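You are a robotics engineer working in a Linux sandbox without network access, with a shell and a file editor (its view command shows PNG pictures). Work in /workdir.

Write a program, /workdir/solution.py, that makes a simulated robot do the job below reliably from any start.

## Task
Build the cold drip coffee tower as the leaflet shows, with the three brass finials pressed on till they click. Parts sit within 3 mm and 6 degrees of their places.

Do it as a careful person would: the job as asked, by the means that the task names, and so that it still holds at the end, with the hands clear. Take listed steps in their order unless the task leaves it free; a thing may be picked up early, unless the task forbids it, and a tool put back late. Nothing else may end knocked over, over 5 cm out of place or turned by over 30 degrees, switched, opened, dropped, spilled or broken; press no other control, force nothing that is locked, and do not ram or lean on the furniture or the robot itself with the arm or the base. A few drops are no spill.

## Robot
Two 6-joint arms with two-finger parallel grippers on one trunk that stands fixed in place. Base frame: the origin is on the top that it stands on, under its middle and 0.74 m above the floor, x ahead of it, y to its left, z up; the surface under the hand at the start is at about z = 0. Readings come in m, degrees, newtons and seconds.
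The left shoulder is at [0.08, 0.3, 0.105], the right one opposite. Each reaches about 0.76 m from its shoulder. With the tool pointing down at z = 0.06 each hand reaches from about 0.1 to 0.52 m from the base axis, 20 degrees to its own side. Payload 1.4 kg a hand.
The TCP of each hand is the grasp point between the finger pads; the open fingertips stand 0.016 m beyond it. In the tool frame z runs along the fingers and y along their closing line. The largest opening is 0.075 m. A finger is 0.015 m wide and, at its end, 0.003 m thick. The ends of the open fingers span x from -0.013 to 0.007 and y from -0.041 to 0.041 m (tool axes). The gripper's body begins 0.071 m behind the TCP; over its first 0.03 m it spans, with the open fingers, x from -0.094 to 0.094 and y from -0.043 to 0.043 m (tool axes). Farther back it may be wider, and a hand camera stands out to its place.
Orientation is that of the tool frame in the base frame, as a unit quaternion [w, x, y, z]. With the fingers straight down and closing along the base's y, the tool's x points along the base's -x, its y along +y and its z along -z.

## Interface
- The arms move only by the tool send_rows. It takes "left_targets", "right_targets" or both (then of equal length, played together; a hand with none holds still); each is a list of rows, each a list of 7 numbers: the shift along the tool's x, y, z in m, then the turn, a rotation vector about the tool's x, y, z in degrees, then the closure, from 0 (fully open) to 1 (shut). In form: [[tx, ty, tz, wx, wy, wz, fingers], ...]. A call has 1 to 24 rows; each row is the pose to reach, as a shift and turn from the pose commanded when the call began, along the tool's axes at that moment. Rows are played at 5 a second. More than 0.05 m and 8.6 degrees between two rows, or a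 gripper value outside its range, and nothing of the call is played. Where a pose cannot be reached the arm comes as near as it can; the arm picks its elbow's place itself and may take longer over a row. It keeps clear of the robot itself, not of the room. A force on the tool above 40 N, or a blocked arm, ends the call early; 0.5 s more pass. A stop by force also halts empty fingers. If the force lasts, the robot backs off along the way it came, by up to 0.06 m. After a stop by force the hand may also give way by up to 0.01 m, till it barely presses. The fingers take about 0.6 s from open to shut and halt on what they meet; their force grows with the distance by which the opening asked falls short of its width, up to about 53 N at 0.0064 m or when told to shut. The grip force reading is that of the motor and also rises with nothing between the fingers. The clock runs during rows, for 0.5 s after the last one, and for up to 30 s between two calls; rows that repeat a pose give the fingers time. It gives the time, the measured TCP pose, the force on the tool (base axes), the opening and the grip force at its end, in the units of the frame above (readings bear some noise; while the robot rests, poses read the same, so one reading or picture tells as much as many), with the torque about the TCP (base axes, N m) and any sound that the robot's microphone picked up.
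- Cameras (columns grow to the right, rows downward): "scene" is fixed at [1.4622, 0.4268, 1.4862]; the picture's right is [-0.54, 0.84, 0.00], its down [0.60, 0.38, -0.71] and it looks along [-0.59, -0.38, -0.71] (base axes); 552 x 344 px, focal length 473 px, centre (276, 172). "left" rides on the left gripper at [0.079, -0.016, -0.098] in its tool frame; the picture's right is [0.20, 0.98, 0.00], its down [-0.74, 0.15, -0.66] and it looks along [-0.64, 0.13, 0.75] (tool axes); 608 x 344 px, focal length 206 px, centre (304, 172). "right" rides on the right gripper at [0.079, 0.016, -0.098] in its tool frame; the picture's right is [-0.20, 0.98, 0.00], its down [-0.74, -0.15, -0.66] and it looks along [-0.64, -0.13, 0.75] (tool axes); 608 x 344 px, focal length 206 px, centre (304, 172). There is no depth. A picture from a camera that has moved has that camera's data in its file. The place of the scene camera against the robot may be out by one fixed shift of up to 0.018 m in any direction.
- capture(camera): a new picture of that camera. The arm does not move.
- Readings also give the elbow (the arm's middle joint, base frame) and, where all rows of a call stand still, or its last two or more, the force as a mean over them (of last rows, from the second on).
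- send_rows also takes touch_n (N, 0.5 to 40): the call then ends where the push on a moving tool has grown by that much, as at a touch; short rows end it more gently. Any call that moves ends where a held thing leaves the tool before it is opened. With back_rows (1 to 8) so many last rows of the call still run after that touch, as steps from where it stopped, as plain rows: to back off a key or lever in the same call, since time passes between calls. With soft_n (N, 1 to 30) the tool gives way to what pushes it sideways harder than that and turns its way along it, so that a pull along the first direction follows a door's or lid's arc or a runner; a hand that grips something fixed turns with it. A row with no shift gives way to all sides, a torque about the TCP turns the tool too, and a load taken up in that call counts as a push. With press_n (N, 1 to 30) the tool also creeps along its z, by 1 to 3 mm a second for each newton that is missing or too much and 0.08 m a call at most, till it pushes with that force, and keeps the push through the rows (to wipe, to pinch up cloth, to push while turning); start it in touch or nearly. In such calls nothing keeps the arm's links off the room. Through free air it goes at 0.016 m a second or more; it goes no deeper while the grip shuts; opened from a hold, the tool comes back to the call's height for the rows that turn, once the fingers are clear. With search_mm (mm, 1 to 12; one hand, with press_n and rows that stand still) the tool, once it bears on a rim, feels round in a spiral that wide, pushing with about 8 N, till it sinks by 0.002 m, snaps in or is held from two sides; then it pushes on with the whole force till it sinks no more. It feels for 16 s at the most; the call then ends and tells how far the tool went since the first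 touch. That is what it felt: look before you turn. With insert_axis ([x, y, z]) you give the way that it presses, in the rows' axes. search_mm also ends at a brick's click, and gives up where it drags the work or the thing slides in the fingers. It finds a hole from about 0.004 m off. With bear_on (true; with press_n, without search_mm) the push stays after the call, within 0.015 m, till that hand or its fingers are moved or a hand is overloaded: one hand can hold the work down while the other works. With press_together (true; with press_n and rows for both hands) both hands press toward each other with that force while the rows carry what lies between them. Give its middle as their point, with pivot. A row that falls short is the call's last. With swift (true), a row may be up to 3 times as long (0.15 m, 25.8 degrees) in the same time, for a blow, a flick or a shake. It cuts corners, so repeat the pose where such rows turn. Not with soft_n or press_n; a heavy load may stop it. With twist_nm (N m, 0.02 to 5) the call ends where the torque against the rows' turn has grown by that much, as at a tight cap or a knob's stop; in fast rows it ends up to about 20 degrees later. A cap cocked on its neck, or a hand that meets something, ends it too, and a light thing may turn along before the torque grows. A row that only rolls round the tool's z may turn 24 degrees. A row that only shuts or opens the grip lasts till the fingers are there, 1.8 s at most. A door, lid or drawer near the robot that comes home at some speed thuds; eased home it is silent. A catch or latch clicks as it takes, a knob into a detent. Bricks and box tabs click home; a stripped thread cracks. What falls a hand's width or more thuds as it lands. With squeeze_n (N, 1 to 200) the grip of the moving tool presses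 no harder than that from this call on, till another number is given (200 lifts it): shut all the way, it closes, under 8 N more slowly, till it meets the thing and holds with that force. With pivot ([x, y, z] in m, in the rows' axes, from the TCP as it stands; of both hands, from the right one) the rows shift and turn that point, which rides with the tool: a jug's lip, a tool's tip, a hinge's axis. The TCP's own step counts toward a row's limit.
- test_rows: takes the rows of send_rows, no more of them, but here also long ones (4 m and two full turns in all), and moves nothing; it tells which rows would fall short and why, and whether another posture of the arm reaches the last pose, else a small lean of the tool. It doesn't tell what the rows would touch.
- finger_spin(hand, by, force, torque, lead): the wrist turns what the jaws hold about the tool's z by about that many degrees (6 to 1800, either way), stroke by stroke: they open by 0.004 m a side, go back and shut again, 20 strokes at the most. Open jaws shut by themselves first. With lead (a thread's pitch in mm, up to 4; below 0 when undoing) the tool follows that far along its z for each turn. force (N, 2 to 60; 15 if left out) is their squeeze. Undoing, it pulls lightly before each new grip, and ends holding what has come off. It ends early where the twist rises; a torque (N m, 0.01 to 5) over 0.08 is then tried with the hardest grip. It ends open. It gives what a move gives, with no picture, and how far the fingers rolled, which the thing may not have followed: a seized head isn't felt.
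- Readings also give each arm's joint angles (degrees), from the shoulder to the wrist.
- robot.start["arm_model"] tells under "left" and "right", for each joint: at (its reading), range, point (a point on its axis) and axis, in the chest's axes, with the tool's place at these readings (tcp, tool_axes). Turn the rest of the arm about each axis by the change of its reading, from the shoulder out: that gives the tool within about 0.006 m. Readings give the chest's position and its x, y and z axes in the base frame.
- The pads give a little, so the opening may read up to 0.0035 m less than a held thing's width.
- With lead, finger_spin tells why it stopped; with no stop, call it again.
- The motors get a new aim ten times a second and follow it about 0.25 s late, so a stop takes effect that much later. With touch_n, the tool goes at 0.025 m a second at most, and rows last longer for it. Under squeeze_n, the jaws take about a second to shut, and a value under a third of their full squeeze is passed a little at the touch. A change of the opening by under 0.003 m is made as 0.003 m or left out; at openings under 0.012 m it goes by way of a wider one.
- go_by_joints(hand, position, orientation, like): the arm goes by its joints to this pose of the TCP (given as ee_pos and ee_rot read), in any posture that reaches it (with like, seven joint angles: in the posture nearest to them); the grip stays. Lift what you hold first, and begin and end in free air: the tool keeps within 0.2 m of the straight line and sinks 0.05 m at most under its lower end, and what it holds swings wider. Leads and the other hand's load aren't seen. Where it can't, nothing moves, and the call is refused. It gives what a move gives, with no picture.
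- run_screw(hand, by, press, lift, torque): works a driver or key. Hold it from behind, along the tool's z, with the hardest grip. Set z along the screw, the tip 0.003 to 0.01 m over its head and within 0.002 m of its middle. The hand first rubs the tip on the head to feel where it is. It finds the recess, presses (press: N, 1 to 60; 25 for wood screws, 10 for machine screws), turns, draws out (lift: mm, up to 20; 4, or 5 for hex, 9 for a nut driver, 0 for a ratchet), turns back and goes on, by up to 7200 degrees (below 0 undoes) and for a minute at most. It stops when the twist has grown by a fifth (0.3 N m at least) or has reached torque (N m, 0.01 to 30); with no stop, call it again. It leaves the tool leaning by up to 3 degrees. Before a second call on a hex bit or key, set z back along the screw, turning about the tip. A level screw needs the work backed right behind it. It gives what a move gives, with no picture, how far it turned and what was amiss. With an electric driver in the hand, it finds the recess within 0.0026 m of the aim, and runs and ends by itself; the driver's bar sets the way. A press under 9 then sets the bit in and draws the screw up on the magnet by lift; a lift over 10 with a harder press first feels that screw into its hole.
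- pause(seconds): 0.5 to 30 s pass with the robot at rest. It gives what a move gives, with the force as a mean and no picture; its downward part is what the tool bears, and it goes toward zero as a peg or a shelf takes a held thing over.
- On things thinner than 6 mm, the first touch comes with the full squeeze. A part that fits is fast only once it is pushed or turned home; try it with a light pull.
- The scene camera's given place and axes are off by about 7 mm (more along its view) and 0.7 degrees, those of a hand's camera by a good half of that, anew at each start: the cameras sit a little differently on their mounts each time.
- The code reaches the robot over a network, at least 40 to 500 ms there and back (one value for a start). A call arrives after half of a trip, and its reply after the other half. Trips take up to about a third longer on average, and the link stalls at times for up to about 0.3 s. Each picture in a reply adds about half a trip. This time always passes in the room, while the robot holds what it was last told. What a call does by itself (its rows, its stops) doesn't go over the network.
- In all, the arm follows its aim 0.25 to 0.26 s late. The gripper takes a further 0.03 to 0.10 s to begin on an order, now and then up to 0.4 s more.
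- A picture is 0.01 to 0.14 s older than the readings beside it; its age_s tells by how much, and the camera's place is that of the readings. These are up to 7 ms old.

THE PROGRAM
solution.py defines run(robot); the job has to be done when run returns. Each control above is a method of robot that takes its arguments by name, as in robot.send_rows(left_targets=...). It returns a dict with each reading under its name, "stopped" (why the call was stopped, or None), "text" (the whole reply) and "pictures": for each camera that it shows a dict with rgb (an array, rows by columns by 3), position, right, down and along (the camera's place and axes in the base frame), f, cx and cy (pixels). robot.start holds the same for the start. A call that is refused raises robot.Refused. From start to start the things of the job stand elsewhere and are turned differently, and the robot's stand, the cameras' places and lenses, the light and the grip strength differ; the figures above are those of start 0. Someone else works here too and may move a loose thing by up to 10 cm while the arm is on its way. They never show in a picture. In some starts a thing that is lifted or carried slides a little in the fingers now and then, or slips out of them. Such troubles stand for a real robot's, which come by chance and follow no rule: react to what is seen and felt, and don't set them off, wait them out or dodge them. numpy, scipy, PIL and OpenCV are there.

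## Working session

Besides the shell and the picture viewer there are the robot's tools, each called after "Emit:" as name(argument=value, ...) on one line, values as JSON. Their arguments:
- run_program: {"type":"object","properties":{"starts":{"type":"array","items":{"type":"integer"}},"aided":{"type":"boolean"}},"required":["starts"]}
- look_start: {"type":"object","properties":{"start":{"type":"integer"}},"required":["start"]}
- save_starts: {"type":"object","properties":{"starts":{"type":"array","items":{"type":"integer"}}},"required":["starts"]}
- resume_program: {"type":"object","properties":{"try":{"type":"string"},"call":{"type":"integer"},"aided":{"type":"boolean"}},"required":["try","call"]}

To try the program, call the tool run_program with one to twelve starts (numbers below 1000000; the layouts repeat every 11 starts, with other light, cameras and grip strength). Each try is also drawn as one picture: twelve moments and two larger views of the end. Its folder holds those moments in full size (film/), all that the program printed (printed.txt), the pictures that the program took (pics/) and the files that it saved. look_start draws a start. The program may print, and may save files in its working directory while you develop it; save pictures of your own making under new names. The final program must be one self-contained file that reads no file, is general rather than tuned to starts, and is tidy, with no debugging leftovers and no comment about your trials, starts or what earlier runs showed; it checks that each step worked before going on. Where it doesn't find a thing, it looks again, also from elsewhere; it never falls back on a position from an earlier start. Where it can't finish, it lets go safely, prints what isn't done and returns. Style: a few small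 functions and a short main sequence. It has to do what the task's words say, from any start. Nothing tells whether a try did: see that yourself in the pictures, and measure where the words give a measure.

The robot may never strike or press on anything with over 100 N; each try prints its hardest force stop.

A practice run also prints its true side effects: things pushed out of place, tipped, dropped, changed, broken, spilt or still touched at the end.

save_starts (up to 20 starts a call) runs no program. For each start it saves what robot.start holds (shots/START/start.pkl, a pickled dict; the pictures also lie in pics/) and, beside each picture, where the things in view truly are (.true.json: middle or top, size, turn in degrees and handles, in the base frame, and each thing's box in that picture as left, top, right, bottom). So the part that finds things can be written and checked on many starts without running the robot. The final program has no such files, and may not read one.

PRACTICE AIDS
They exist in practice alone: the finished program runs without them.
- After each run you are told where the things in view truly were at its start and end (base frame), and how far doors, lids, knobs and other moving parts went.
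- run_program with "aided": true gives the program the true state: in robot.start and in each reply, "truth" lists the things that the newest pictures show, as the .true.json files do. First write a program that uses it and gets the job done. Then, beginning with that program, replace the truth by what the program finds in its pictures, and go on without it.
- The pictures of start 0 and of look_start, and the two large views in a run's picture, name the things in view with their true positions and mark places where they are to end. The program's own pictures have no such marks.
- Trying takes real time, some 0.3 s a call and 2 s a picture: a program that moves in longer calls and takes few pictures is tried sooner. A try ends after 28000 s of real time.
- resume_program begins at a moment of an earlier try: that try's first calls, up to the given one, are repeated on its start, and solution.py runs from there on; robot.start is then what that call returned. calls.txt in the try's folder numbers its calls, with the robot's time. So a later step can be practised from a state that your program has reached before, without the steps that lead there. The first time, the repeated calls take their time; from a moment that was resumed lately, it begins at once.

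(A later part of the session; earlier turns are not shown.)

```bash
cd /workdir; cut -c1-170 runs/019_start6/printed.txt | grep -v " pick \| closed \| find " | head -120
```

```text
[27 97s 79r] choose drip dish [10.      1.1509  1.1948] [ 0.3899 -0.116   0.    ]
[36 110s 86r] lifted 0.0027 [0.88] [ 0.8 -0.4  0.4 -2.4 -9.3 -6.5]
[40 118s 93r] hover [0.78 0.78 0.69 0.67] [-0.1  1.8 19.8] 1.1 sd [0.3 0.3 0.3] lag [-0.2 -0.2 -0.1 -0.1 -0.6  0.1]
[45 122s 96r] near [0.78 0.77 0.66 0.79] [-0.1  1.4 10.3] 0.4 sd [0.2 0.2 0.2] lag [-0.  -0.1 -0.2 -0.2 -0.4  0.1]
[48 124s 98r] near [0.78 0.75 0.59 0.79] [ 0.4  1.2 10.2] 0.4 sd [0.2 0.1 0.2] lag [ 0.2  0.  -0.2 -0.1  0.1 -0.1]
[51 126s 100r] near [0.76 0.76 0.65 0.85] [ 0.9 -0.2  8.8] 0.5 sd [0.2 0.1 0.2] lag [ 0.1 -0.  -0.2  0.  -0.2 -0.1]
[54 128s 102r] down [0.74 0.72 0.58 0.73] [-0.2  0.7  0.7] 0.6 sd [0.2 0.2 0.2] lag [-0.1  0.1  0.2 -0.6 -0.5 -0. ]
[58 132s 105r] after [0.88 0.76 0.6  0.79] [-0.5  0.7 -0.1] 0.9 sd [0.2 0.2 0.2] lag [ 0.  -0.2 -0.2  0.   0.5  0. ]
[59 137s 107r] choose carafe [20.      1.1925  1.1939] [ 0.289  -0.1115  0.    ]
[68 149s 114r] lifted 0.0442 [0.64] [ -0.3   0.1  -0.4  -6.8 -36.   -1.1]
[72 159s 123r] hover [0.67 0.76 0.56 0.67] [-4.5  1.5 25.7] 0.6 sd [0.3 0.3 0.3] lag [-0.4 -0.2 -0.3  0.2 -0.3 -0.1]
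[77 163s 126r] near [0.77 0.77 0.56 0.56] [-1.5 -1.9 15.5] 0.6 sd [0.2 0.2 0.3] lag [ 0.1 -0.1 -0.4 -0.1 -0.1 -0.2]
[80 165s 128r] near [0.81 0.76 0.54 0.53] [ 0.   0.4 16.7] 0.1 sd [0.2 0.2 0.2] lag [ 0.2 -0.2 -0.5 -0.2  0.1 -0. ]
[83 168s 131r] down [0.74 0.76 0.66 0.57] [-0.4  1.4 -0.8] 0.4 sd [0.3 0.2 0.3] lag [ 0.3 -0.2  0.1 -0.5  0.1  0. ]
[87 172s 134r] after [0.75 0.83 0.73 0.58] [-0.8  0.7 -2.5] 0.8 sd [0.3 0.2 0.3] lag [ 0.1  0.2 -0.3  0.3  0.2 -0. ]
[88 178s 135r] choose funnel [20.      1.1847  1.1924] [ 0.1981 -0.1013  0.    ]
[97 190s 142r] lifted 0.052 [0.62] [-0.1 -0.3  0.9 -3.1 11.2  2.7]
[101 200s 150r] hover [0.7  0.66 0.7  1.  ] [ 0.1  3.8 22.2] 2.2 sd [0.6 0.4 0.4] lag [ 0.   0.1 -0.2  0.3  0.1  0.1]
[106 204s 153r] near [0.69 0.62 0.78 0.78] [ 0.5 -0.3 12.2] 0.2 sd [0.4 0.3 0.3] lag [-0.  -0.4  0.4 -0.3 -0.4 -0.3]
[109 207s 156r] down [0.71 0.63 0.88 0.73] [0.7 0.6 1.2] 1.1 sd [0.4 0.3 0.3] lag [-0.1  0.   0.5 -0.4 -0.2 -0.1]
[113 211s 159r] after [0.67 0.92 0.76 0.96] [-0.2  0.   1.9] 0.2 sd [0.3 0.2 0.3] lag [ 0.2  0.1 -0.2  0.3  0.2  0. ]
[114 217s 161r] choose pale post [25.      0.8019  1.0981] [ 0.2666 -0.5968  0.008 ]
[125 233s 172r] lifted 0.0163 [0.55] [ 0.3  0.7 -1.  -9.9 12.9  5.5]
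[130 244s 181r] hover [0.96 0.77 0.84 0.69] [-2.7 -1.  24.8] 0.8 sd [0.3 0.3 0.4] lag [ 0.1  0.  -0.4  0.2  0.1  0.1]
[134 247s 184r] near [1.   0.69 0.85 0.7 ] [-1.   0.6 17.4] 0.1 sd [0.3 0.2 0.3] lag [-0.2 -0.  -0.  -0.2 -0.2 -0.3]
[137 249s 186r] near [1.   0.64 0.85 0.67] [-0.3  0.1 17.4] 0.1 sd [0.2 0.2 0.3] lag [-0.3 -0.  -0.1 -0.2 -0.3 -0.6]
[140 252s 189r] down [0.93 0.72 0.86 0.92] [ 1.2  0.1 -2.4] 0.2 sd [0.3 0.2 0.4] lag [-0.1 -0.1  0.  -0.3 -0.2 -0.5]
[144 258s 193r] after [1.   0.87 0.82 0.7 ] [ 0.7  0.4 -1.5] 0.2 sd [0.3 0.3 0.3] lag [ 0.1  0.4 -0.6  0.4  0.1  0.1]
[146 265s 195r] choose pale post [25.      0.8618  1.1079] [ 0.1671 -0.599   0.0079]
[155 279s 205r] lifted 0.0163 [0.47] [  0.6  -0.1  -0.4 -14.3 -16.7   0.2]
[160 291s 215r] hover [1.   0.78 0.88 0.83] [-2.1  1.8 27.1] 0.9 sd [0.4 0.3 0.3] lag [ 0.2  0.5 -0.3 -0.2  0.2  0.1]
[163 293s 217r] near [1.   0.69 0.9  0.79] [-0.8  0.2 17.2] 0.7 sd [0.3 0.2 0.3] lag [ 0.1 -0.1  0.1 -0.4 -0.  -0. ]
[166 296s 220r] down [1.   0.66 0.88 1.  ] [ 1.   0.1 -0.6] 0.3 sd [0.3 0.2 0.3] lag [ 0.2 -0.2  0.2 -0.4 -0.1  0.1]
[170 302s 223r] after [ nan 0.9  0.9  0.87] [ 1.2  0.2 -2. ] 0.1 sd [0.3 0.4 0.4] lag [ 0.1  0.5 -0.5  0.5 -0.3  0.1]
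[171 307s 225r] choose pale post [25.      0.9732  1.1516] [ 0.2167 -0.5964  0.0072]
[180 322s 234r] lifted 0.0167 [0.48] [ 0.5  0.3 -0.7 -7.4 36.5  2.3]
[184 331s 242r] hover [0.48 0.7  0.88 0.56] [-2.3 -1.9 28.5] 2.2 sd [0.4 0.4 0.4] lag [ 0.2 -0.   0.  -0.3 -0.   0.2]
[189 335s 246r] near [0.52 0.62 0.9  0.84] [-0.  -0.3 18.8] 0.4 sd [0.3 0.3 0.3] lag [ 0.5  0.2 -0.6  0.1  0.4  0.4]
[192 338s 249r] down [0.53 0.54 0.9  1.  ] [ 0.7  0.5 -1. ] 0.5 sd [0.3 0.3 0.5] lag [ 0.3 -0.1  0.1 -0.3  0.1 -0. ]
[196 344s 253r] after [0.65 0.66 0.85 0.82] [ 0.8 -0.4 -0.1] 0.3 sd [0.3 0.4 0.3] lag [ 0.2  0.3 -0.8  0.7  0.1 -0.2]
[197 350s 255r] choose shelf [25.      1.1281  1.1402] [ 0.1981 -0.4601  0.    ]
[206 363s 262r] lifted 0.0354 [0.68] [-0.4 -1.4 -0.9 -7.   1.3 19.3]
[211 375s 272r] hover [1.   0.84 0.67 0.6 ] [-0.4 -2.5 38.1] 0.5 sd [0.3 0.3 0.4] lag [-0.  -0.  -0.5 -0.1 -0.1 -0.2]
[215 378s 276r] near [1.   0.78 0.67 0.64] [-0.1  0.  30.2] 0.2 sd [0.3 0.3 0.3] lag [-0.1 -0.2 -0.4 -0.4 -0.  -0.4]
[218 382s 279r] down [0.97 0.82 0.68 0.57] [-0.5  1.2 -1. ] 0.1 sd [0.3 0.2 0.3] lag [-0.  -0.2 -0.  -0.5  0.2 -0.3]
[222 386s 282r] after [1.   0.83 0.69 0.75] [-0.6 -0.1 -1.6] 0.3 sd [0.2 0.2 0.2] lag [-0.1  0.2 -0.4  0.5 -0.1 -0.2]
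[223 392s 283r] choose coffee cylinder [35.      1.19    1.1929] [ 0.4135 -0.0172  0.    ]
[233 405s 290r] lifted 0.0541 [0.69] [ 1.9  0.4  0.   7.6 -3.  -4.3]
[237 414s 297r] hover [0.63 0.68 0.83 0.45] [-2.5 -4.3 25.2] 2.3 sd [0.3 0.3 0.2] lag [ 0.1  0.2 -0.5 -0.3  0.1  0.4]
[242 418s 301r] near [0.66 0.72 0.76 0.55] [ 1.1 -0.8 15.8] 0.3 sd [0.2 0.2 0.2] lag [ 0.  -0.3  0.1 -0.9  0.   0.1]
[246 422s 304r] near [0.67 0.75 0.78 0.53] [-0.5 -0.1 16.4] 0.3 sd [0.2 0.2 0.2] lag [-0.1  0.3 -0.9 -0.2 -0.1  0. ]
[249 425s 307r] down [0.54 0.73 0.67 0.46] [ 0.7  0.6 -0.7] 0.2 sd [0.2 0.2 0.2] lag [ 0.2 -0.3 -0.1 -0.8  0.1  0.1]
[253 429s 310r] after [0.54 0.82 0.69 0.63] [ 1. -0. -8.] 0.3 sd [0.2 0.2 0.2] lag [ 0.3  0.2 -0.3  0.2  0.2  0.1]
[254 435s 312r] choose filter [36.      1.1931  1.1851] [0.3307 0.0138 0.    ]
[263 447s 318r] lifted 0.0112 [0.93] [  0.9   0.6   0.7 -11.5  -3.   -0.3]
[267 458s 326r] hover [0.88 0.95 0.79 0.74] [-2.1 -0.3 88. ] 0.6 sd [0.3 0.2 0.3] lag [ 0.1 -0.1  0.3 -0.3 -0.  -0.2]
[271 461s 329r] near [0.87 0.87 0.78 0.8 ] [-0.  -1.4 74.9] 0.1 sd [0.3 0.2 0.3] lag [-0.1 -0.  -0.1  0.2  0.  -0.3]
[275 464s 331r] near [0.84 0.86 0.8  0.81] [ 0.3 -0.7 74.7] 0.2 sd [0.2 0.1 0.3] lag [ 0.1 -0.4  0.2 -0.3 -0.  -0.3]
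[279 472s 340r] down [0.74 0.93 0.66 0.87] [ 1.   0.8 -0.2] 0.3 sd [0.4 0.4 0.2] lag [ 0.2  0.1  0.3 -0.1  0.2  0. ]
[284 477s 344r] after [0.7  0.98 0.72 0.88] [ 0.3  0.3 -0.7] 0.5 sd [0.3 0.3 0.2] lag [ 0.2  0.2 -0.5  0.4  0.2  0.3]
[285 483s 347r] choose spreader [35.      0.9744  1.1928] [0.1534 0.0178 0.    ]
[296 501s 356r] lifted 0.0561 [0.89] [-0.2  0.   0.7 -1.  -8.7 -2.9]
[302 516s 369r] hover [0.69 0.85 0.71 0.57] [-0.8  2.2 20.5] 0.4 sd [0.4 0.2 0.3] lag [-0.1 -0.  -0.  -0.1 -0.1 -0.1]
[305 518s 371r] near [0.76 0.84 0.68 0.58] [ 0.4  0.1 10.4] 0.3 sd [0.3 0.2 0.2] lag [-0.2 -0.4  0.5 -0.7 -0.3 -0.1]
[308 521s 374r] down [0.72 0.85 0.46 0.71] [2.7 3.3 4.5] 2.3 sd [0.3 0.2 0.2] lag [ 0.3 -0.1  1.2  0.1  0.1  0.3]
[317 537s 385r] near [0.83 0.67 0.72 0.68] [0.3 0.1 9.9] 0.1 sd [0.3 0.2 0.2] lag [ 0.3  0.1 -0.2 -0.  -0.   0.2]
[320 539s 388r] down [0.76 0.88 0.69 0.85] [-0.3  0.2  0.3] 0.4 sd [0.3 0.2 0.2] lag [ 0.3  0.1  0.2 -0.3  0.1  0.1]
[324 544s 391r] after [0.66 0.89 0.77 0.8 ] [-0.6 -0.  -0.6] 2.0 sd [0.3 0.2 0.2] lag [ 0.3 -0.  -0.   0.1  0.   0.1]
[325 549s 393r] choose dark post [35.      0.8271  0.8671] [ 0.2674 -0.6445  0.0224]
[337 568s 405r] lifted 0.0163 [0.71] [ 0.   0.4 -1.4  6.7 -9.8 -2.2]
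[342 582s 417r] hover [0.56 0.73 0.8  0.87] [ 1.8 -2.7 28.4] 0.6 sd [0.4 0.3 0.3] lag [ 0.3  0.2 -0.4  0.  -0.3 -0. ]
[347 586s 422r] near [0.54 0.73 0.75 0.95] [-0.5  1.3 17. ] 0.3 sd [0.2 0.2 0.3] lag [ 0.1 -0.1 -0.5 -0.3 -0.   0.2]
[350 588s 424r] near [0.58 0.72 0.69 0.86] [-0.6  0.1 16.8] 0.2 sd [0.2 0.2 0.2] lag [ 0.1 -0.1 -0.6  0.1 -0.  -0.1]
[353 592s 429r] down [0.6  0.73 0.69 0.92] [ 0.7 -0.2  0.9] 0.2 sd [0.2 0.2 0.3] lag [ 0.1 -0.2  0.4 -0.6 -0.2 -0.1]
[357 598s 433r] after [ nan 0.93 0.71 0.9 ] [-0.3  0.8  0.8] 0.3 sd [0.2 0.4 0.3] lag [ 0.2  0.2 -0.5  0.2  0.3  0.2]
[358 604s 435r] choose dark post [35.      0.8899  0.897 ] [ 0.2176 -0.6467  0.0219]
[368 622s 444r] lifted 0.0163 [0.7] [ -0.1   0.1  -1.3   1.9 -12.2  -1.9]
[373 636s 456r] hover [0.91 0.69 0.77 0.96] [-0.2 -0.7 27.6] 1.0 sd [0.2 0.2 0.2] lag [ 0.1  0.  -0.2 -0.1 -0.1 -0.2]
[376 638s 458r] near [0.96 0.71 0.78 0.91] [-0.2 -0.6 17.8] 0.1 sd [0.2 0.1 0.2] lag [ 0.2  0.2 -0.5 -0.1  0.1 -0.1]
[379 641s 463r] down [0.53 0.69 0.61 0.96] [ 1.  -0.5  0.6] 0.4 sd [0.2 0.1 0.3] lag [ 0.2  0.1 -0.1 -0.1  0.1 -0.2]
[383 648s 468r] after [ nan 0.88 0.74 0.78] [ 1.4 -0.2 -0.2] 0.1 sd [0.2 0.3 0.2] lag [ 0.   0.2 -0.3  0.1  0.2  0.1]
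[384 653s 470r] choose dark post [50.      1.0282  1.0999] [ 0.168  -0.6487  0.0214]
[394 671s 480r] lifted 0.0167 [0.67] [ 0.1  0.7 -0.4 -4.9 -5.4 -1.8]
[399 683s 491r] hover [0.73 0.78 0.78 0.96] [ 0.  -0.4 27. ] 0.3 sd [0.3 0.3 0.3] lag [-0.1  0.1  0.  -0.4 -0.1 -0.2]
[403 686s 494r] near [0.75 0.75 0.78 0.98] [-0.1 -0.9 18. ] 0.4 sd [0.2 0.2 0.2] lag [-0.4  0.   0.1 -0.5 -0.5 -0.5]
[408 690s 497r] near [0.71 0.74 0.76 0.94] [-0.5 -0.5 19.5] 0.3 sd [0.2 0.2 0.2] lag [ 0.3  0.  -0.2 -0.1  0.3 -0.2]
[411 694s 503r] down [0.8  0.73 0.69 0.94] [-1.3  0.3 -0. ] 0.7 sd [0.2 0.2 0.2] lag [-0.1  0.   0.2 -0.4 -0.3 -0.1]
[415 700s 507r] after [0.73 0.89 0.7  0.87] [-0.7  0.2  2.1] 0.1 sd [0.2 0.4 0.2] lag [ 0.1  0.3 -0.4  0.3 -0.   0.1]
[416 706s 509r] choose shelf [43.      1.0959  1.1441] [ 0.4095 -0.4864  0.    ]
[425 718s 516r] lifted 0.0357 [0.82] [ 1.5  0.8 -0.6 -3.  -5.   8.4]
[430 730s 525r] hover [0.79 0.83 0.9  0.84] [-0.3 -3.7 34.7] 1.2 sd [0.3 0.2 0.2] lag [ 0.4  0.  -0.4 -0.9  0.2  0.2]
[433 733s 528r] near [0.69 0.9  0.9  0.83] [ 0.   0.7 28.3] 0.2 sd [0.2 0.2 0.2] lag [ 0.3 -0.3 -0.1 -1.3  0.2  0.3]
[436 737s 534r] down [0.72 0.85 0.89 0.96] [0.1 1.2 3.4] 1.3 sd [0.2 0.2 0.2] lag [ 0.3  0.3  0.  -0.6  0.4  0.2]
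[440 741s 538r] after [ nan 0.74 0.86 0.92] [-0.3  1.6  2.4] 0.2 sd [0.2 0.2 0.2] lag [ 0.4  0.3 -0.4  0.3  0.5  0.3]
[441 748s 540r] choose finial [55.      1.0155  0.9291] [ 0.2681 -0.6954  0.0199]
[451 764s 549r] lifted 0.0201 [0.73] [-0.1  0.1  1.8  0.5 -1.2 -0.1]
[457 779s 561r] hover [0.73 0.69 0.81 0.77] [-0.7 -1.7 24.7] 1.9 sd [0.6 0.4 0.2] lag [ 0.  -0.3 -0.1 -0.4 -0.3 -0.4]
[462 783s 564r] near [0.86 0.63 0.77  nan] [-0.2  1.  15.2] 0.3 sd [0.5 0.2 0.2] lag [ 0.4  0.1 -0.4 -0.7  0.4  0.2]
[467 786s 567r] near [0.89 0.61 0.81  nan] [-1.1 -0.1 15.5] 0.5 sd [0.5 0.2 0.2] lag [ 0.5 -0.2  0.  -0.8  0.5  0.2]
[471 789s 570r] near [0.87 0.77 0.81  nan] [-0.4  0.2 16. ] 0.2 sd [0.5 0.2 0.1] lag [ 0.2  0.1 -0.2 -0.7  0.   0.1]
[474 792s 575r] down [0.9  0.64 0.7  0.  ] [ 0.1 -0.5  0.9] 0.7 sd [0.6 0.2 0.3] lag [-0.2 -0.1  0.3 -0.3 -0.2  0.1]
[475 794s 578r] press 3 [0.0, -0.5, 4.3] [ 354.5 -323.4  286.7] [ -9.  -25.3  98.1  54.4  81.7 -10.5] [-0.2  0.6  0.8  2.8 -0.6 -0.1]
[476 796s 580r] press 6 [-0.2, 0.8, 3.5] [ 353.4 -324.7  285.8] [ -8.8 -24.7  99.   57.7  82.7 -10.4] [0.3 1.6 1.2 6.3 0.4 0. ]
[477 797s 583r] press 9 [-0.3, -0.8, 6.7] [ 353.2 -324.1  283.8] [ -9.1 -24.6 100.3  60.6  82.9 -10.4] [-0.4  1.5  2.5  8.9  0.1 -0.1]
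[478 798s 585r] press 12 [-0.7, 1.0, 9.0] [ 352.  -325.   280.6] [ -8.7 -23.8 101.1  63.8  83.6 -10.3] [ 0.2  2.1  3.2 11.6  0.8  0. ]
[479 800s 588r] press 15 [-0.5, -0.4, 12.7] [ 351.9 -324.4  279.2] [ -8.9 -23.  102.1  67.1  83.8 -10.3] [-0.3  2.9  4.  14.9  0.6 -0.3]
[480 801s 590r] press 18 [1.4, -1.9, 16.6] [ 351.2 -324.6  276.2] [ -8.6 -22.4 103.1  70.   84.4  -9.9] [-0.   3.5  4.6 17.7  1.1  0.1]
[481 802s 592r] press 21 [-0.4, -1.0, 20.6] [ 351.  -324.3  274.8] [ -8.6 -21.9 104.3  72.9  84.7  -9.9] [-0.   4.   5.6 20.6  1.5  0.2]
[482 804s 595r] press 24 [1.7, 0.1, 22.8] [ 350.8 -325.3  274.2] [ -8.6 -21.3 105.3  75.7  84.8 -10. ] [ 0.2  4.6  6.5 23.4  1.6  0.1]
[483 805s 597r] press 27 [0.7, 0.6, 24.4] [ 350.  -325.   273.8] [ -8.8 -20.7 106.3  78.6  85.  -10. ] [ 0.1  5.4  7.3 26.3  2.  -0. ]
[484 807s 601r] STOPPED stopped in row 3 (right hand): the arm was blocked (hand on something outside); the commanded pose is now the measured one
Traceback (most recent call last):
  File "solution.py", line 1442, in run
    build(scene,step)
    ~~~~~^^^^^^^^^^^^
  File "solution.py", line 1375, in build
    place(scene, part, seat)
    ~~~~~^^^^^^^^^^^^^^^^^^^
  File "solution.py", line 1312, in place
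    say('clicked', press_home(scene, part))
```

View /workdir/runs/019_start6/film.png

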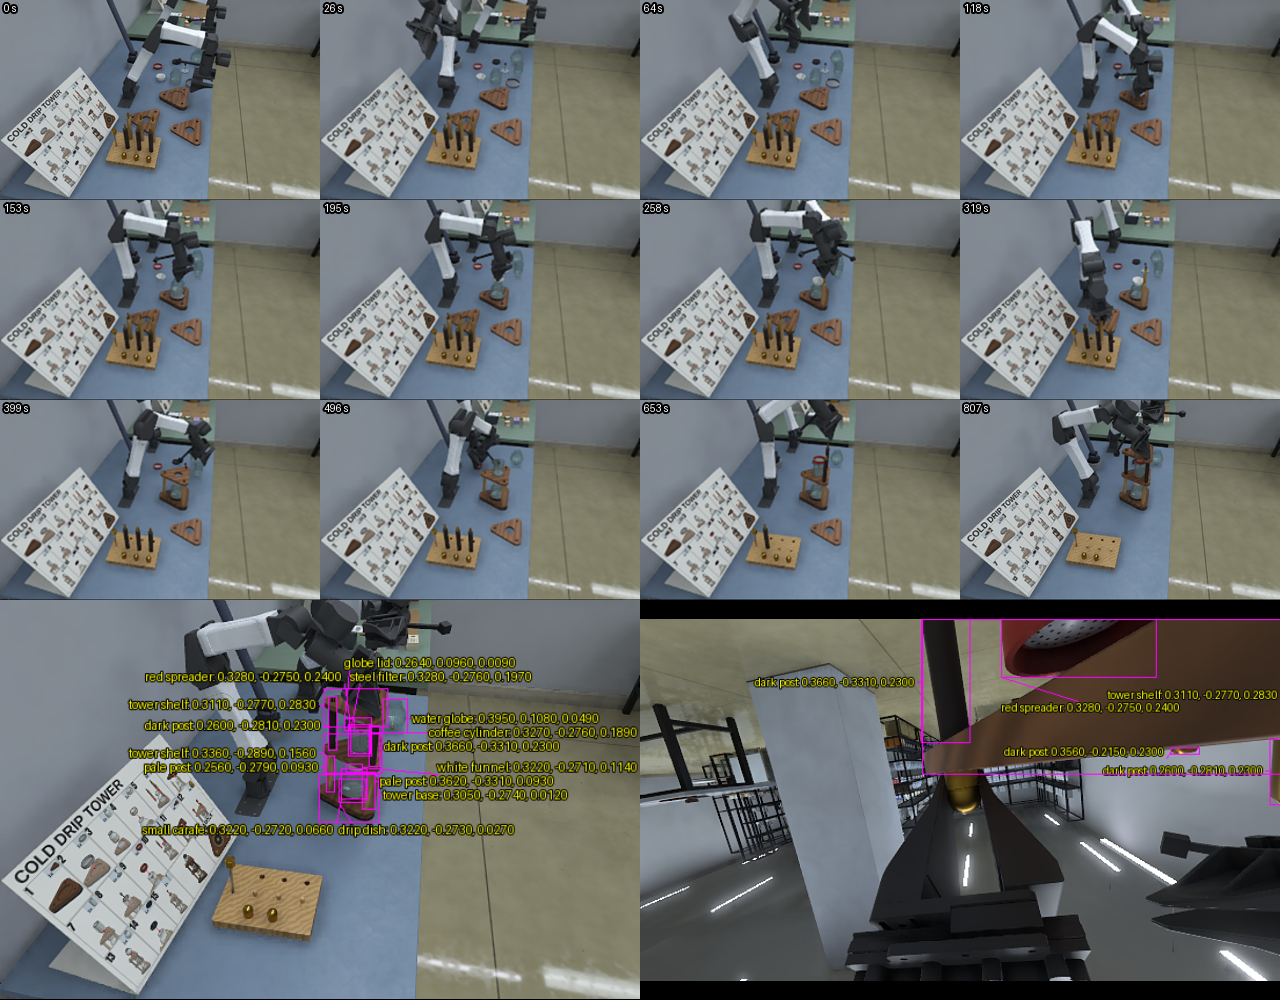

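```bash
cd /workdir; ls; ls src dev runs | head -100; wc -l src/*
```

```text
__pycache__
dev
pics
runs
shots
solution.py
src
start0
v
dev:
a1.py
a10.py
a11.py
a12.py
a13.py
a14.py
a2.py
a3.py
a4.py
a5.py
a6.py
a7.py
a8.py
a9.py
base0.py
cam.py
cam2.py
dry.py
e1.py
e2.py
e3.py
e4.py
e5.py
e6.py
ed.py
f1.py
fake.py
go.py
kin.py
lag.py
lib.py
lids.py
mk.sh
mont.py
reach.py
rect.py
s1.py
s2.py
s3.py
s4.py
shapefit.py
sv.py
t1.py
t2.py
t3.py
t4.py
t5.py
t6.py
t7.py
t8.py
t9.py
vis0.py
wrap.py

runs:
002_start4
003_start3
004_start0
005_start0
005_start4
005_start8
006_start4
007_start4
008_start0
009_start0
009_start1
009_start10
009_start2
009_start3
009_start4
009_start5
009_start6
009_start7
009_start8
009_start9
010_start2
011_start2
012_start2
013_start2
014_start2
015_start2
016_start3
017_start3
017_start4
017_start5
018_start10
018_start6
019_start10
019_start6

src:
p1_frames.py
p2_shapes.py
p3_belief.py
p4_vision.py
p5_scene.py
p6_motion.py
p7_finding.py
p8_skills.py
  148 src/p1_frames.py
  165 src/p2_shapes.py
  158 src/p3_belief.py
  220 src/p4_vision.py
  173 src/p5_scene.py
   81 src/p6_motion.py
  159 src/p7_finding.py
  215 src/p8_skills.py
   59 src/p9_main.py
 1378 total
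```

```bash
cd /workdir; cat src/p1* src/p2*
```

```text
"""Builds the cold drip coffee tower with the right hand while the left hand's camera looks on.

The parts are known by their shapes. Their outlines are fitted to the hand cameras' pictures, and one
Kalman filter keeps the places of all parts together with the errors of the arms and cameras.
Lengths are in metres and angles in degrees unless a name or comment says otherwise.
"""
import collections
import functools
import itertools

import cv2
import numpy as np
from numpy.linalg import inv, norm
from scipy.spatial import ConvexHull
from scipy.spatial.transform import Rotation

MM = 0.001
RANDOM = np.random.default_rng(0)


class Trouble(Exception):
    """A step did not work."""


class Unreachable(Trouble):
    """The arm cannot get there, and has not moved."""


class Missing(Trouble):
    """A thing is not where it was believed to be."""


class Slipped(Trouble):
    """The part has left the fingers."""


# ---------------------------------------------------------------- frames

def shift(x=0.0, y=0.0, z=0.0):
    """Shifted frame, or a stack of them."""
    frame = np.zeros(np.shape(x + y + z) + (4, 4)) + np.eye(4)
    frame[..., 0, 3], frame[..., 1, 3], frame[..., 2, 3] = x, y, z
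    return frame


def turn(axis, angle):
    """Frame, or stack of frames, turned about 'x', 'y' or 'z'."""
    i, j = {'x': (1, 2), 'y': (2, 0), 'z': (0, 1)}[axis]
    frame = np.zeros(np.shape(angle) + (4, 4)) + np.eye(4)
    frame[..., i, i] = frame[..., j, j] = np.cos(np.radians(angle))
    frame[..., j, i] = np.sin(np.radians(angle))
    frame[..., i, j] = -frame[..., j, i]
    return frame


def from_twist(twist):
    """Frame of a shift and a rotation vector in radians."""
    frame = shift(*twist[:3])
    frame[:3, :3] = cv2.Rodrigues(np.array(twist[3:], float))[0]
    return frame


def to_twist(frame):
    return np.r_[frame[:3, 3], Rotation.from_matrix(frame[:3, :3]).as_rotvec()]


def adjoint(frame):
    """Takes a small twist about a frame to the same twist about the origin."""
    matrix = np.kron(np.eye(2), frame[:3, :3])
    matrix[:3, 3:] = np.cross(frame[:3, 3], frame[:3, :3].T).T
    return matrix


def carry(frame, points):
    return points @ np.swapaxes(frame[..., :3, :3], -1, -2) + frame[..., None, :3, 3]


def unit(vectors):
    return vectors / (norm(vectors, axis=-1, keepdims=True) + 1e-12)


def lean(frame):
    """Angle between a frame's z axis and the vertical."""
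    return np.degrees(np.arccos(np.clip(frame[2, 2], -1, 1)))


def spread(across, up, tilt, spin):
    """Standard deviations of a twist, from millimetres and degrees."""
    return np.r_[across * MM, across * MM, up * MM, np.radians([tilt, tilt, spin])]


def pointing(heading, tilt):
    """Tool tilted from straight down toward a heading, jaws level and the camera on the low side."""
    return turn('z', heading) @ turn('y', 180 - tilt)


# ---------------------------------------------------------------- kinematics

JOINTS = [('z', shift(0.06, -0.3, 0.105)), ('y', shift(x=0.02)), ('y', shift(z=0.264)),
          ('y', shift(-0.06, 0, 0.245)), ('x', shift(z=0.074)), ('y', shift())]
FLANGE = turn('x', -90) @ shift(0.044, 0, 0.1664)
LIMITS = np.array([[-148, -88, 2, -88, 12, -118], [173, 118, 175, 88, 168, 118]])
STIFFNESS = np.radians([80, 80, 80, 10, 10, 10])  # N m per degree
MIRROR = {'right': np.eye(4), 'left': np.diag([1.0, -1, 1, 1])}


def forward(hand, joints):
    """Frames of the six links and of the tool, for one posture or a stack of them."""
    frames = [np.eye(4)]
    for (axis, offset), angle in zip(JOINTS, np.asarray(joints).T):
        frames.append(frames[-1] @ offset @ turn(axis, angle))
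    return [MIRROR[hand] @ frame @ MIRROR[hand] for frame in frames[1:] + [frames[-1] @ FLANGE]]


def inverse(hand, tool):
    """Elbow-up joint angles for a tool frame or a stack of them; NaN where there are none."""
    wrist = inv(JOINTS[0][1]) @ MIRROR[hand] @ tool @ MIRROR[hand] @ inv(FLANGE)
    heading = np.degrees(np.arctan2(wrist[..., 1, 3], wrist[..., 0, 3]))
    wrist = turn('z', -heading) @ wrist
    pitch = (np.arctan2(wrist[..., 0, 1], wrist[..., 2, 1]) + np.pi / 2) % (2 * np.pi) - np.pi / 2
    out = wrist[..., 0, 3] - 0.02 - 0.074 * np.sin(pitch)
    up = wrist[..., 2, 3] - 0.074 * np.cos(pitch)
    upper, fore = 0.264, np.hypot(0.06, 0.245)
    cosine = (out ** 2 + up ** 2 - upper ** 2 - fore ** 2) / (2 * upper * fore)
    bend = np.arccos(np.where(abs(cosine) < 0.98, cosine, np.nan))
    shoulder = np.arctan2(out, up) - np.arctan2(fore * np.sin(bend), upper + fore * np.cos(bend))
    elbow = bend + np.arctan2(0.06, 0.245)
    return np.degrees(np.stack([np.radians(heading), shoulder, elbow, pitch - shoulder - elbow,
                                np.arccos(np.clip(wrist[..., 1, 1], -1, 1)),
                                np.arctan2(wrist[..., 1, 0], -wrist[..., 1, 2])], -1))


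def joint_twists(hand, frames):
    """The twist about the origin that one radian of each joint gives the tool, as columns."""
    axes = np.array([frame[:3, 'xyz'.index(axis)] * (1 if axis == 'y' else MIRROR[hand][1, 1])
                     for (axis, _), frame in zip(JOINTS, frames)])
    return np.c_[np.cross([frame[:3, 3] for frame in frames[:6]], axes), axes].T


def gravity_torques(hand, joints):
    frames = forward(hand, joints)
    twists, at = joint_twists(hand, frames), [frame[:3, 3] for frame in frames]
    masses = [(2, 1.4, (at[1] + at[2]) / 2), (3, 1.0, (at[2] + at[3]) / 2), (4, 0.85, at[4]),
              (6, 0.8, (frames[6] @ [-0.04, 0, -0.1, 1])[:3])]
    return sum((np.arange(6) < moved_by) * (np.array([0, 0, -1, -y, x, 0]) @ twists) * 9.81 * mass
               for moved_by, mass, (x, y, _) in masses)


# ---------------------------------------------------------------- shapes

class Piece:
    """A convex solid of one material."""

    def __init__(self, material, points):
        hull = ConvexHull(points)
        self.material, self.facets, self.corners = material, hull.equations, points[hull.vertices]
        self.planes = self.facets[np.unique(self.facets.round(6), axis=0, return_index=True)[1]]
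        self.triangles = points[hull.simplices]
        self.middle = (points.min(0) + points.max(0)) / 2
        self.radius = norm(points - self.middle, axis=1).max()
        self.thickness = max((-(self.corners @ self.planes[:, :3].T + self.planes[:, 3]).min(0)).min(), 0.002)
        facet, corner = np.nonzero(hull.neighbors > np.arange(len(self.facets))[:, None])
        self.sides = np.stack([facet, hull.neighbors[facet, corner]])
        self.ends = np.stack([points[hull.simplices[facet, (corner + k) % 3]] for k in (1, 2)])

    def outline(self, eye):
        """Ends of the edges that bound the piece as seen from the eye, and a point inside each."""
        facing = self.facets @ np.r_[eye, 1] > 0
        start, end = self.ends[:, facing[self.sides[0]] != facing[self.sides[1]]]
        return start, end, self.corners.mean(0) + 0 * start

    def entry(self, eye, rays):
        """How far along each unit ray the piece is met; infinity where it is missed."""
        depth = np.full(len(rays), np.inf)
        along = rays @ (self.middle - eye)
        near = (along > -self.radius) & (norm(self.middle - eye) ** 2 - along ** 2 < self.radius ** 2)
        if near.any():
            rate = rays[near] @ self.planes[:, :3].T + 1e-12
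            cut = -(self.planes @ np.r_[eye, 1]) / rate
            enter, leave = np.where(rate < 0, cut, 0).max(1), np.where(rate > 0, cut, np.inf).min(1)
            depth[near] = np.where((0 < enter) & (enter < leave), enter, np.inf)
        return depth

    def scatter(self, count):
        return (RANDOM.dirichlet(np.ones(3), (len(self.triangles), count // len(self.triangles) + 1))
                @ self.triangles).reshape(-1, 3)

    def distance(self, points):
        """Never more than the distance of each point from the piece; below zero inside."""
        return (points @ self.planes[:, :3].T + self.planes[:, 3]).max(-1)


class Rim:
    """The edge of a round hole in a top face, with the material outside it."""

    def __init__(self, material, radius, z, x=0.0, y=0.0, thickness=0.006):
        self.material, self.thickness, self.middle = material, thickness, np.array([x, y, z])
        self.corners = ring(radius, z) + [x, y, 0]

    def outline(self, eye):
        start = self.corners if unit(eye - self.middle)[2] > 0.25 else self.corners[:0]
        return start, np.roll(start, 1, 0), 2 * start - self.middle


class Shape:
    """Convex pieces, the rims of their holes, and dots all over their surface."""

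    def __init__(self, pieces, rims=(), spacing=0.008):
        self.pieces, self.rims = pieces, list(rims)
        self.corners = np.concatenate([piece.corners for piece in pieces])
        self.low, self.high = self.corners.min(0), self.corners.max(0)
        self.middle = (self.low + self.high) / 2
        self.radius = norm(self.corners - self.middle, axis=1).max()
        shares = np.linspace(0, 1, 30)[:, None, None]
        dots = [self.corners] + [(piece.ends[0] + shares * (piece.ends[1] - piece.ends[0])).reshape(-1, 3)
                                 for piece in pieces]
        dots = np.concatenate(dots + [piece.scatter(3000) for piece in pieces])
        self.dots = dots[np.unique((dots - self.low) // spacing, axis=0, return_index=True)[1]]

    def box_distance(self, points):
        return norm(np.maximum(abs(points - self.middle) - (self.high - self.low) / 2, 0), axis=-1)

    def distance(self, points):
        """Never more than the distance of each point from the shape; rough beyond 0.03, below zero inside."""
        distance = self.box_distance(points)
        near = distance < 0.03
        if near.any():
            exact = np.min([piece.distance(points[near]) for piece in self.pieces], axis=0)
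            distance[near] = np.where(distance[near] > 0, np.maximum(exact, distance[near]), exact)
        return distance


def ring(radius, z, sides=32):
    angles = np.arange(sides) * 2 * np.pi / sides
    return np.c_[radius * np.cos(angles), radius * np.sin(angles), np.full(sides, z)]


def lathe(material, *profile):
    """A turned piece from (radius, height) pairs in millimetres."""
    sides = 32 if max(radius for radius, _ in profile) > 12 else 20
    return Piece(material, np.concatenate([ring(radius, z, sides) for radius, z in profile]) * MM)


def block(material, *boxes):
    """The hull of boxes, each given as ranges of x, y and z in millimetres."""
    return Piece(material, np.array([c for box in boxes for c in itertools.product(*box)], float) * MM)


def plate(corner, middle, *layers):
    """A rounded triangle with a hole in each corner and a wide one in the middle, in layers of material and heights."""
    arcs = [hole @ turn('z', angle) @ shift(x=corner) for hole in HOLES for angle in range(-60, 61, 24)]
    pieces = [Piece(material, np.array([[*arc[:2, 3], z] for arc in arcs for z in heights])) for material, *heights in layers]
    top = layers[-1][-1]
    return Shape(pieces, [Rim('walnut', 0.0058, top, *hole[:2, 3]) for hole in HOLES] + [Rim('walnut', middle, top)])


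@functools.lru_cache(maxsize=None)
def jaws(opening):
    """Both fingers in the tool's frame."""
    pieces = []
    for side in (-1, 1):
        tip, neck, shoulder, root = [(x, side * (opening / 2 / MM + np.array(y)), (z,)) for x, y, z in FINGER]
        pieces += [block('hand', tip, neck), block('hand', neck, shoulder, root)]
    return Shape(pieces, spacing=0.007)


def limb(*balls):
    """The hull of balls, each given as x, y, z and radius in millimetres."""
    sphere = unit(np.array([c for c in itertools.product((-1, 0, 1), repeat=3) if any(c)], float))
    return Piece('hand', np.concatenate([np.array(ball[:3]) + ball[3] * sphere for ball in balls]) * MM)


FINGER = [((-4.3, 6.3), (0, 3), 16), ((-22.7, 6.1), (0, 6.3), -6.5), ((-53, 6.3), (4.3, 22.9), -47.5),
          ((-72.2, 5), (4.5, 24.5), -54.4)]
HOLES = [turn('z', angle) @ shift(x=0.067) for angle in (0, 120, 240)]
SHAPES = {
    'base': plate(0.0277, 0.042, ('rubber', 0, 0.006), ('walnut', 0.006, 0.024)),
    'shelf': plate(0.0215, 0.0205, ('walnut', 0, 0.012)),
    'rack': Shape([block('oak', ((-99, 99), (-73, 73), (0, 22)))]),
    'leaflet': Shape([block('white', ((-1, 0), (-216, 216), (0,)), ((-141, -140), (-216, 216), (268,))),
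                      block('faint', ((-195, -5), (-212, 212), (0,)), ((-144,), (-212, 212), (262,)))], spacing=0.03),
    'drip dish': Shape([lathe('faint', (40.5, 0), (40.5, 15.5)), lathe('steel', (40.5, 15.5), (40.5, 16))]),
    'carafe': Shape([lathe('glass', (31, 0), (35, 4.5), (35, 54.7), (22.7, 77.6)),
                     lathe('glass', (22.7, 77.6), (22.9, 88))]),
    'funnel': Shape([lathe('faint', (15.5, 0), (19, 8.2)), lathe('white', (26, 8.2), (26, 24))]),
    'pale post': Shape([lathe('brass', (5, 0), (5, 14)), lathe('oak', (9, 14), (9, 139)),
                        lathe('brass', (5, 139), (5, 162), (3, 165))]),
    'coffee cylinder': Shape([lathe('glass', (19.5, 0), (19.5, 12.5)), lathe('glass', (21, 12.5), (28, 17), (28, 95))]),
    'filter': Shape([lathe('faint', (24.5, 0), (24.5, 4)), lathe('steel', (24.5, 4), (24.5, 4.5)),
                     lathe('faint', (2, 4.5), (2, 48.5)), lathe('black', (6, 48.5), (6, 62))]),
    'spreader': Shape([lathe('faint', (20, 0), (23, 5.6)), lathe('red', (28, 5.6), (28, 19))]),
    'dark post': Shape([lathe('ebony', (9, 0), (9, 113)), lathe('brass', (5, 113), (5, 134), (3, 137))]),
    'finial': Shape([lathe('brass', (9.7, 0), (10.5, 18), (9.4, 22), (5.5, 26), (2, 27.2))]),
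    'globe': Shape([lathe('glass', (18, 0), (18, 12)),
                    lathe('glass', (20, 12), (31.7, 20), (38.6, 32), (41.5, 47), (40, 58), (36, 70), (24.1, 83.4)),
                    lathe('glass', (24.1, 83.4), (24.1, 98))]),
    'lid': Shape([lathe('faint', (20, 0), (21, 6)), lathe('black', (27, 6), (27, 17))], [Rim('black', 0.004, 0.017)]),
    'needle': Shape([lathe('steel', (2, 0), (2, 106)), lathe('brass', (10, 106), (10, 122))]),
}
# The right arm's links, each with the number of the frame that it rides on.
LINKS = [
    (1, Shape([limb((0, 0, 0, 50), (0, 0, 264, 50))], spacing=0.025)),
    (2, Shape([limb((0, 0, 0, 46), (-60, 0, 50, 40)), limb((-60, 0, 50, 40), (-60, 0, 245, 44))], spacing=0.02)),
    (3, Shape([limb((0, 0, 0, 44), (-60, 0, 74, 44)), limb((-60, 0, 74, 40), (0, 0, 74, 40))], spacing=0.02)),
    (6, Shape([block('hand', ((-92, 4), (-62, 62), (-88, -56))), limb((-44, 0, -100, 34), (-44, 0, -170, 34))],
              spacing=0.012)),
    (6, Shape([limb((87, 18, -107, 21)), limb((87, 18, -112, 9), (-15, 0, -125, 12))], spacing=0.01)),
]
POLE = Shape([lathe('hand', (52, 0), (52, 65)), lathe('hand', (24, 65), (24, 900))], spacing=0.1)
STAND = Shape([block('hand', ((22, 102), (-402, -198), (0, 8))), limb((60, -300, 0, 52), (60, -300, 100, 56))],
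              spacing=0.1)
```

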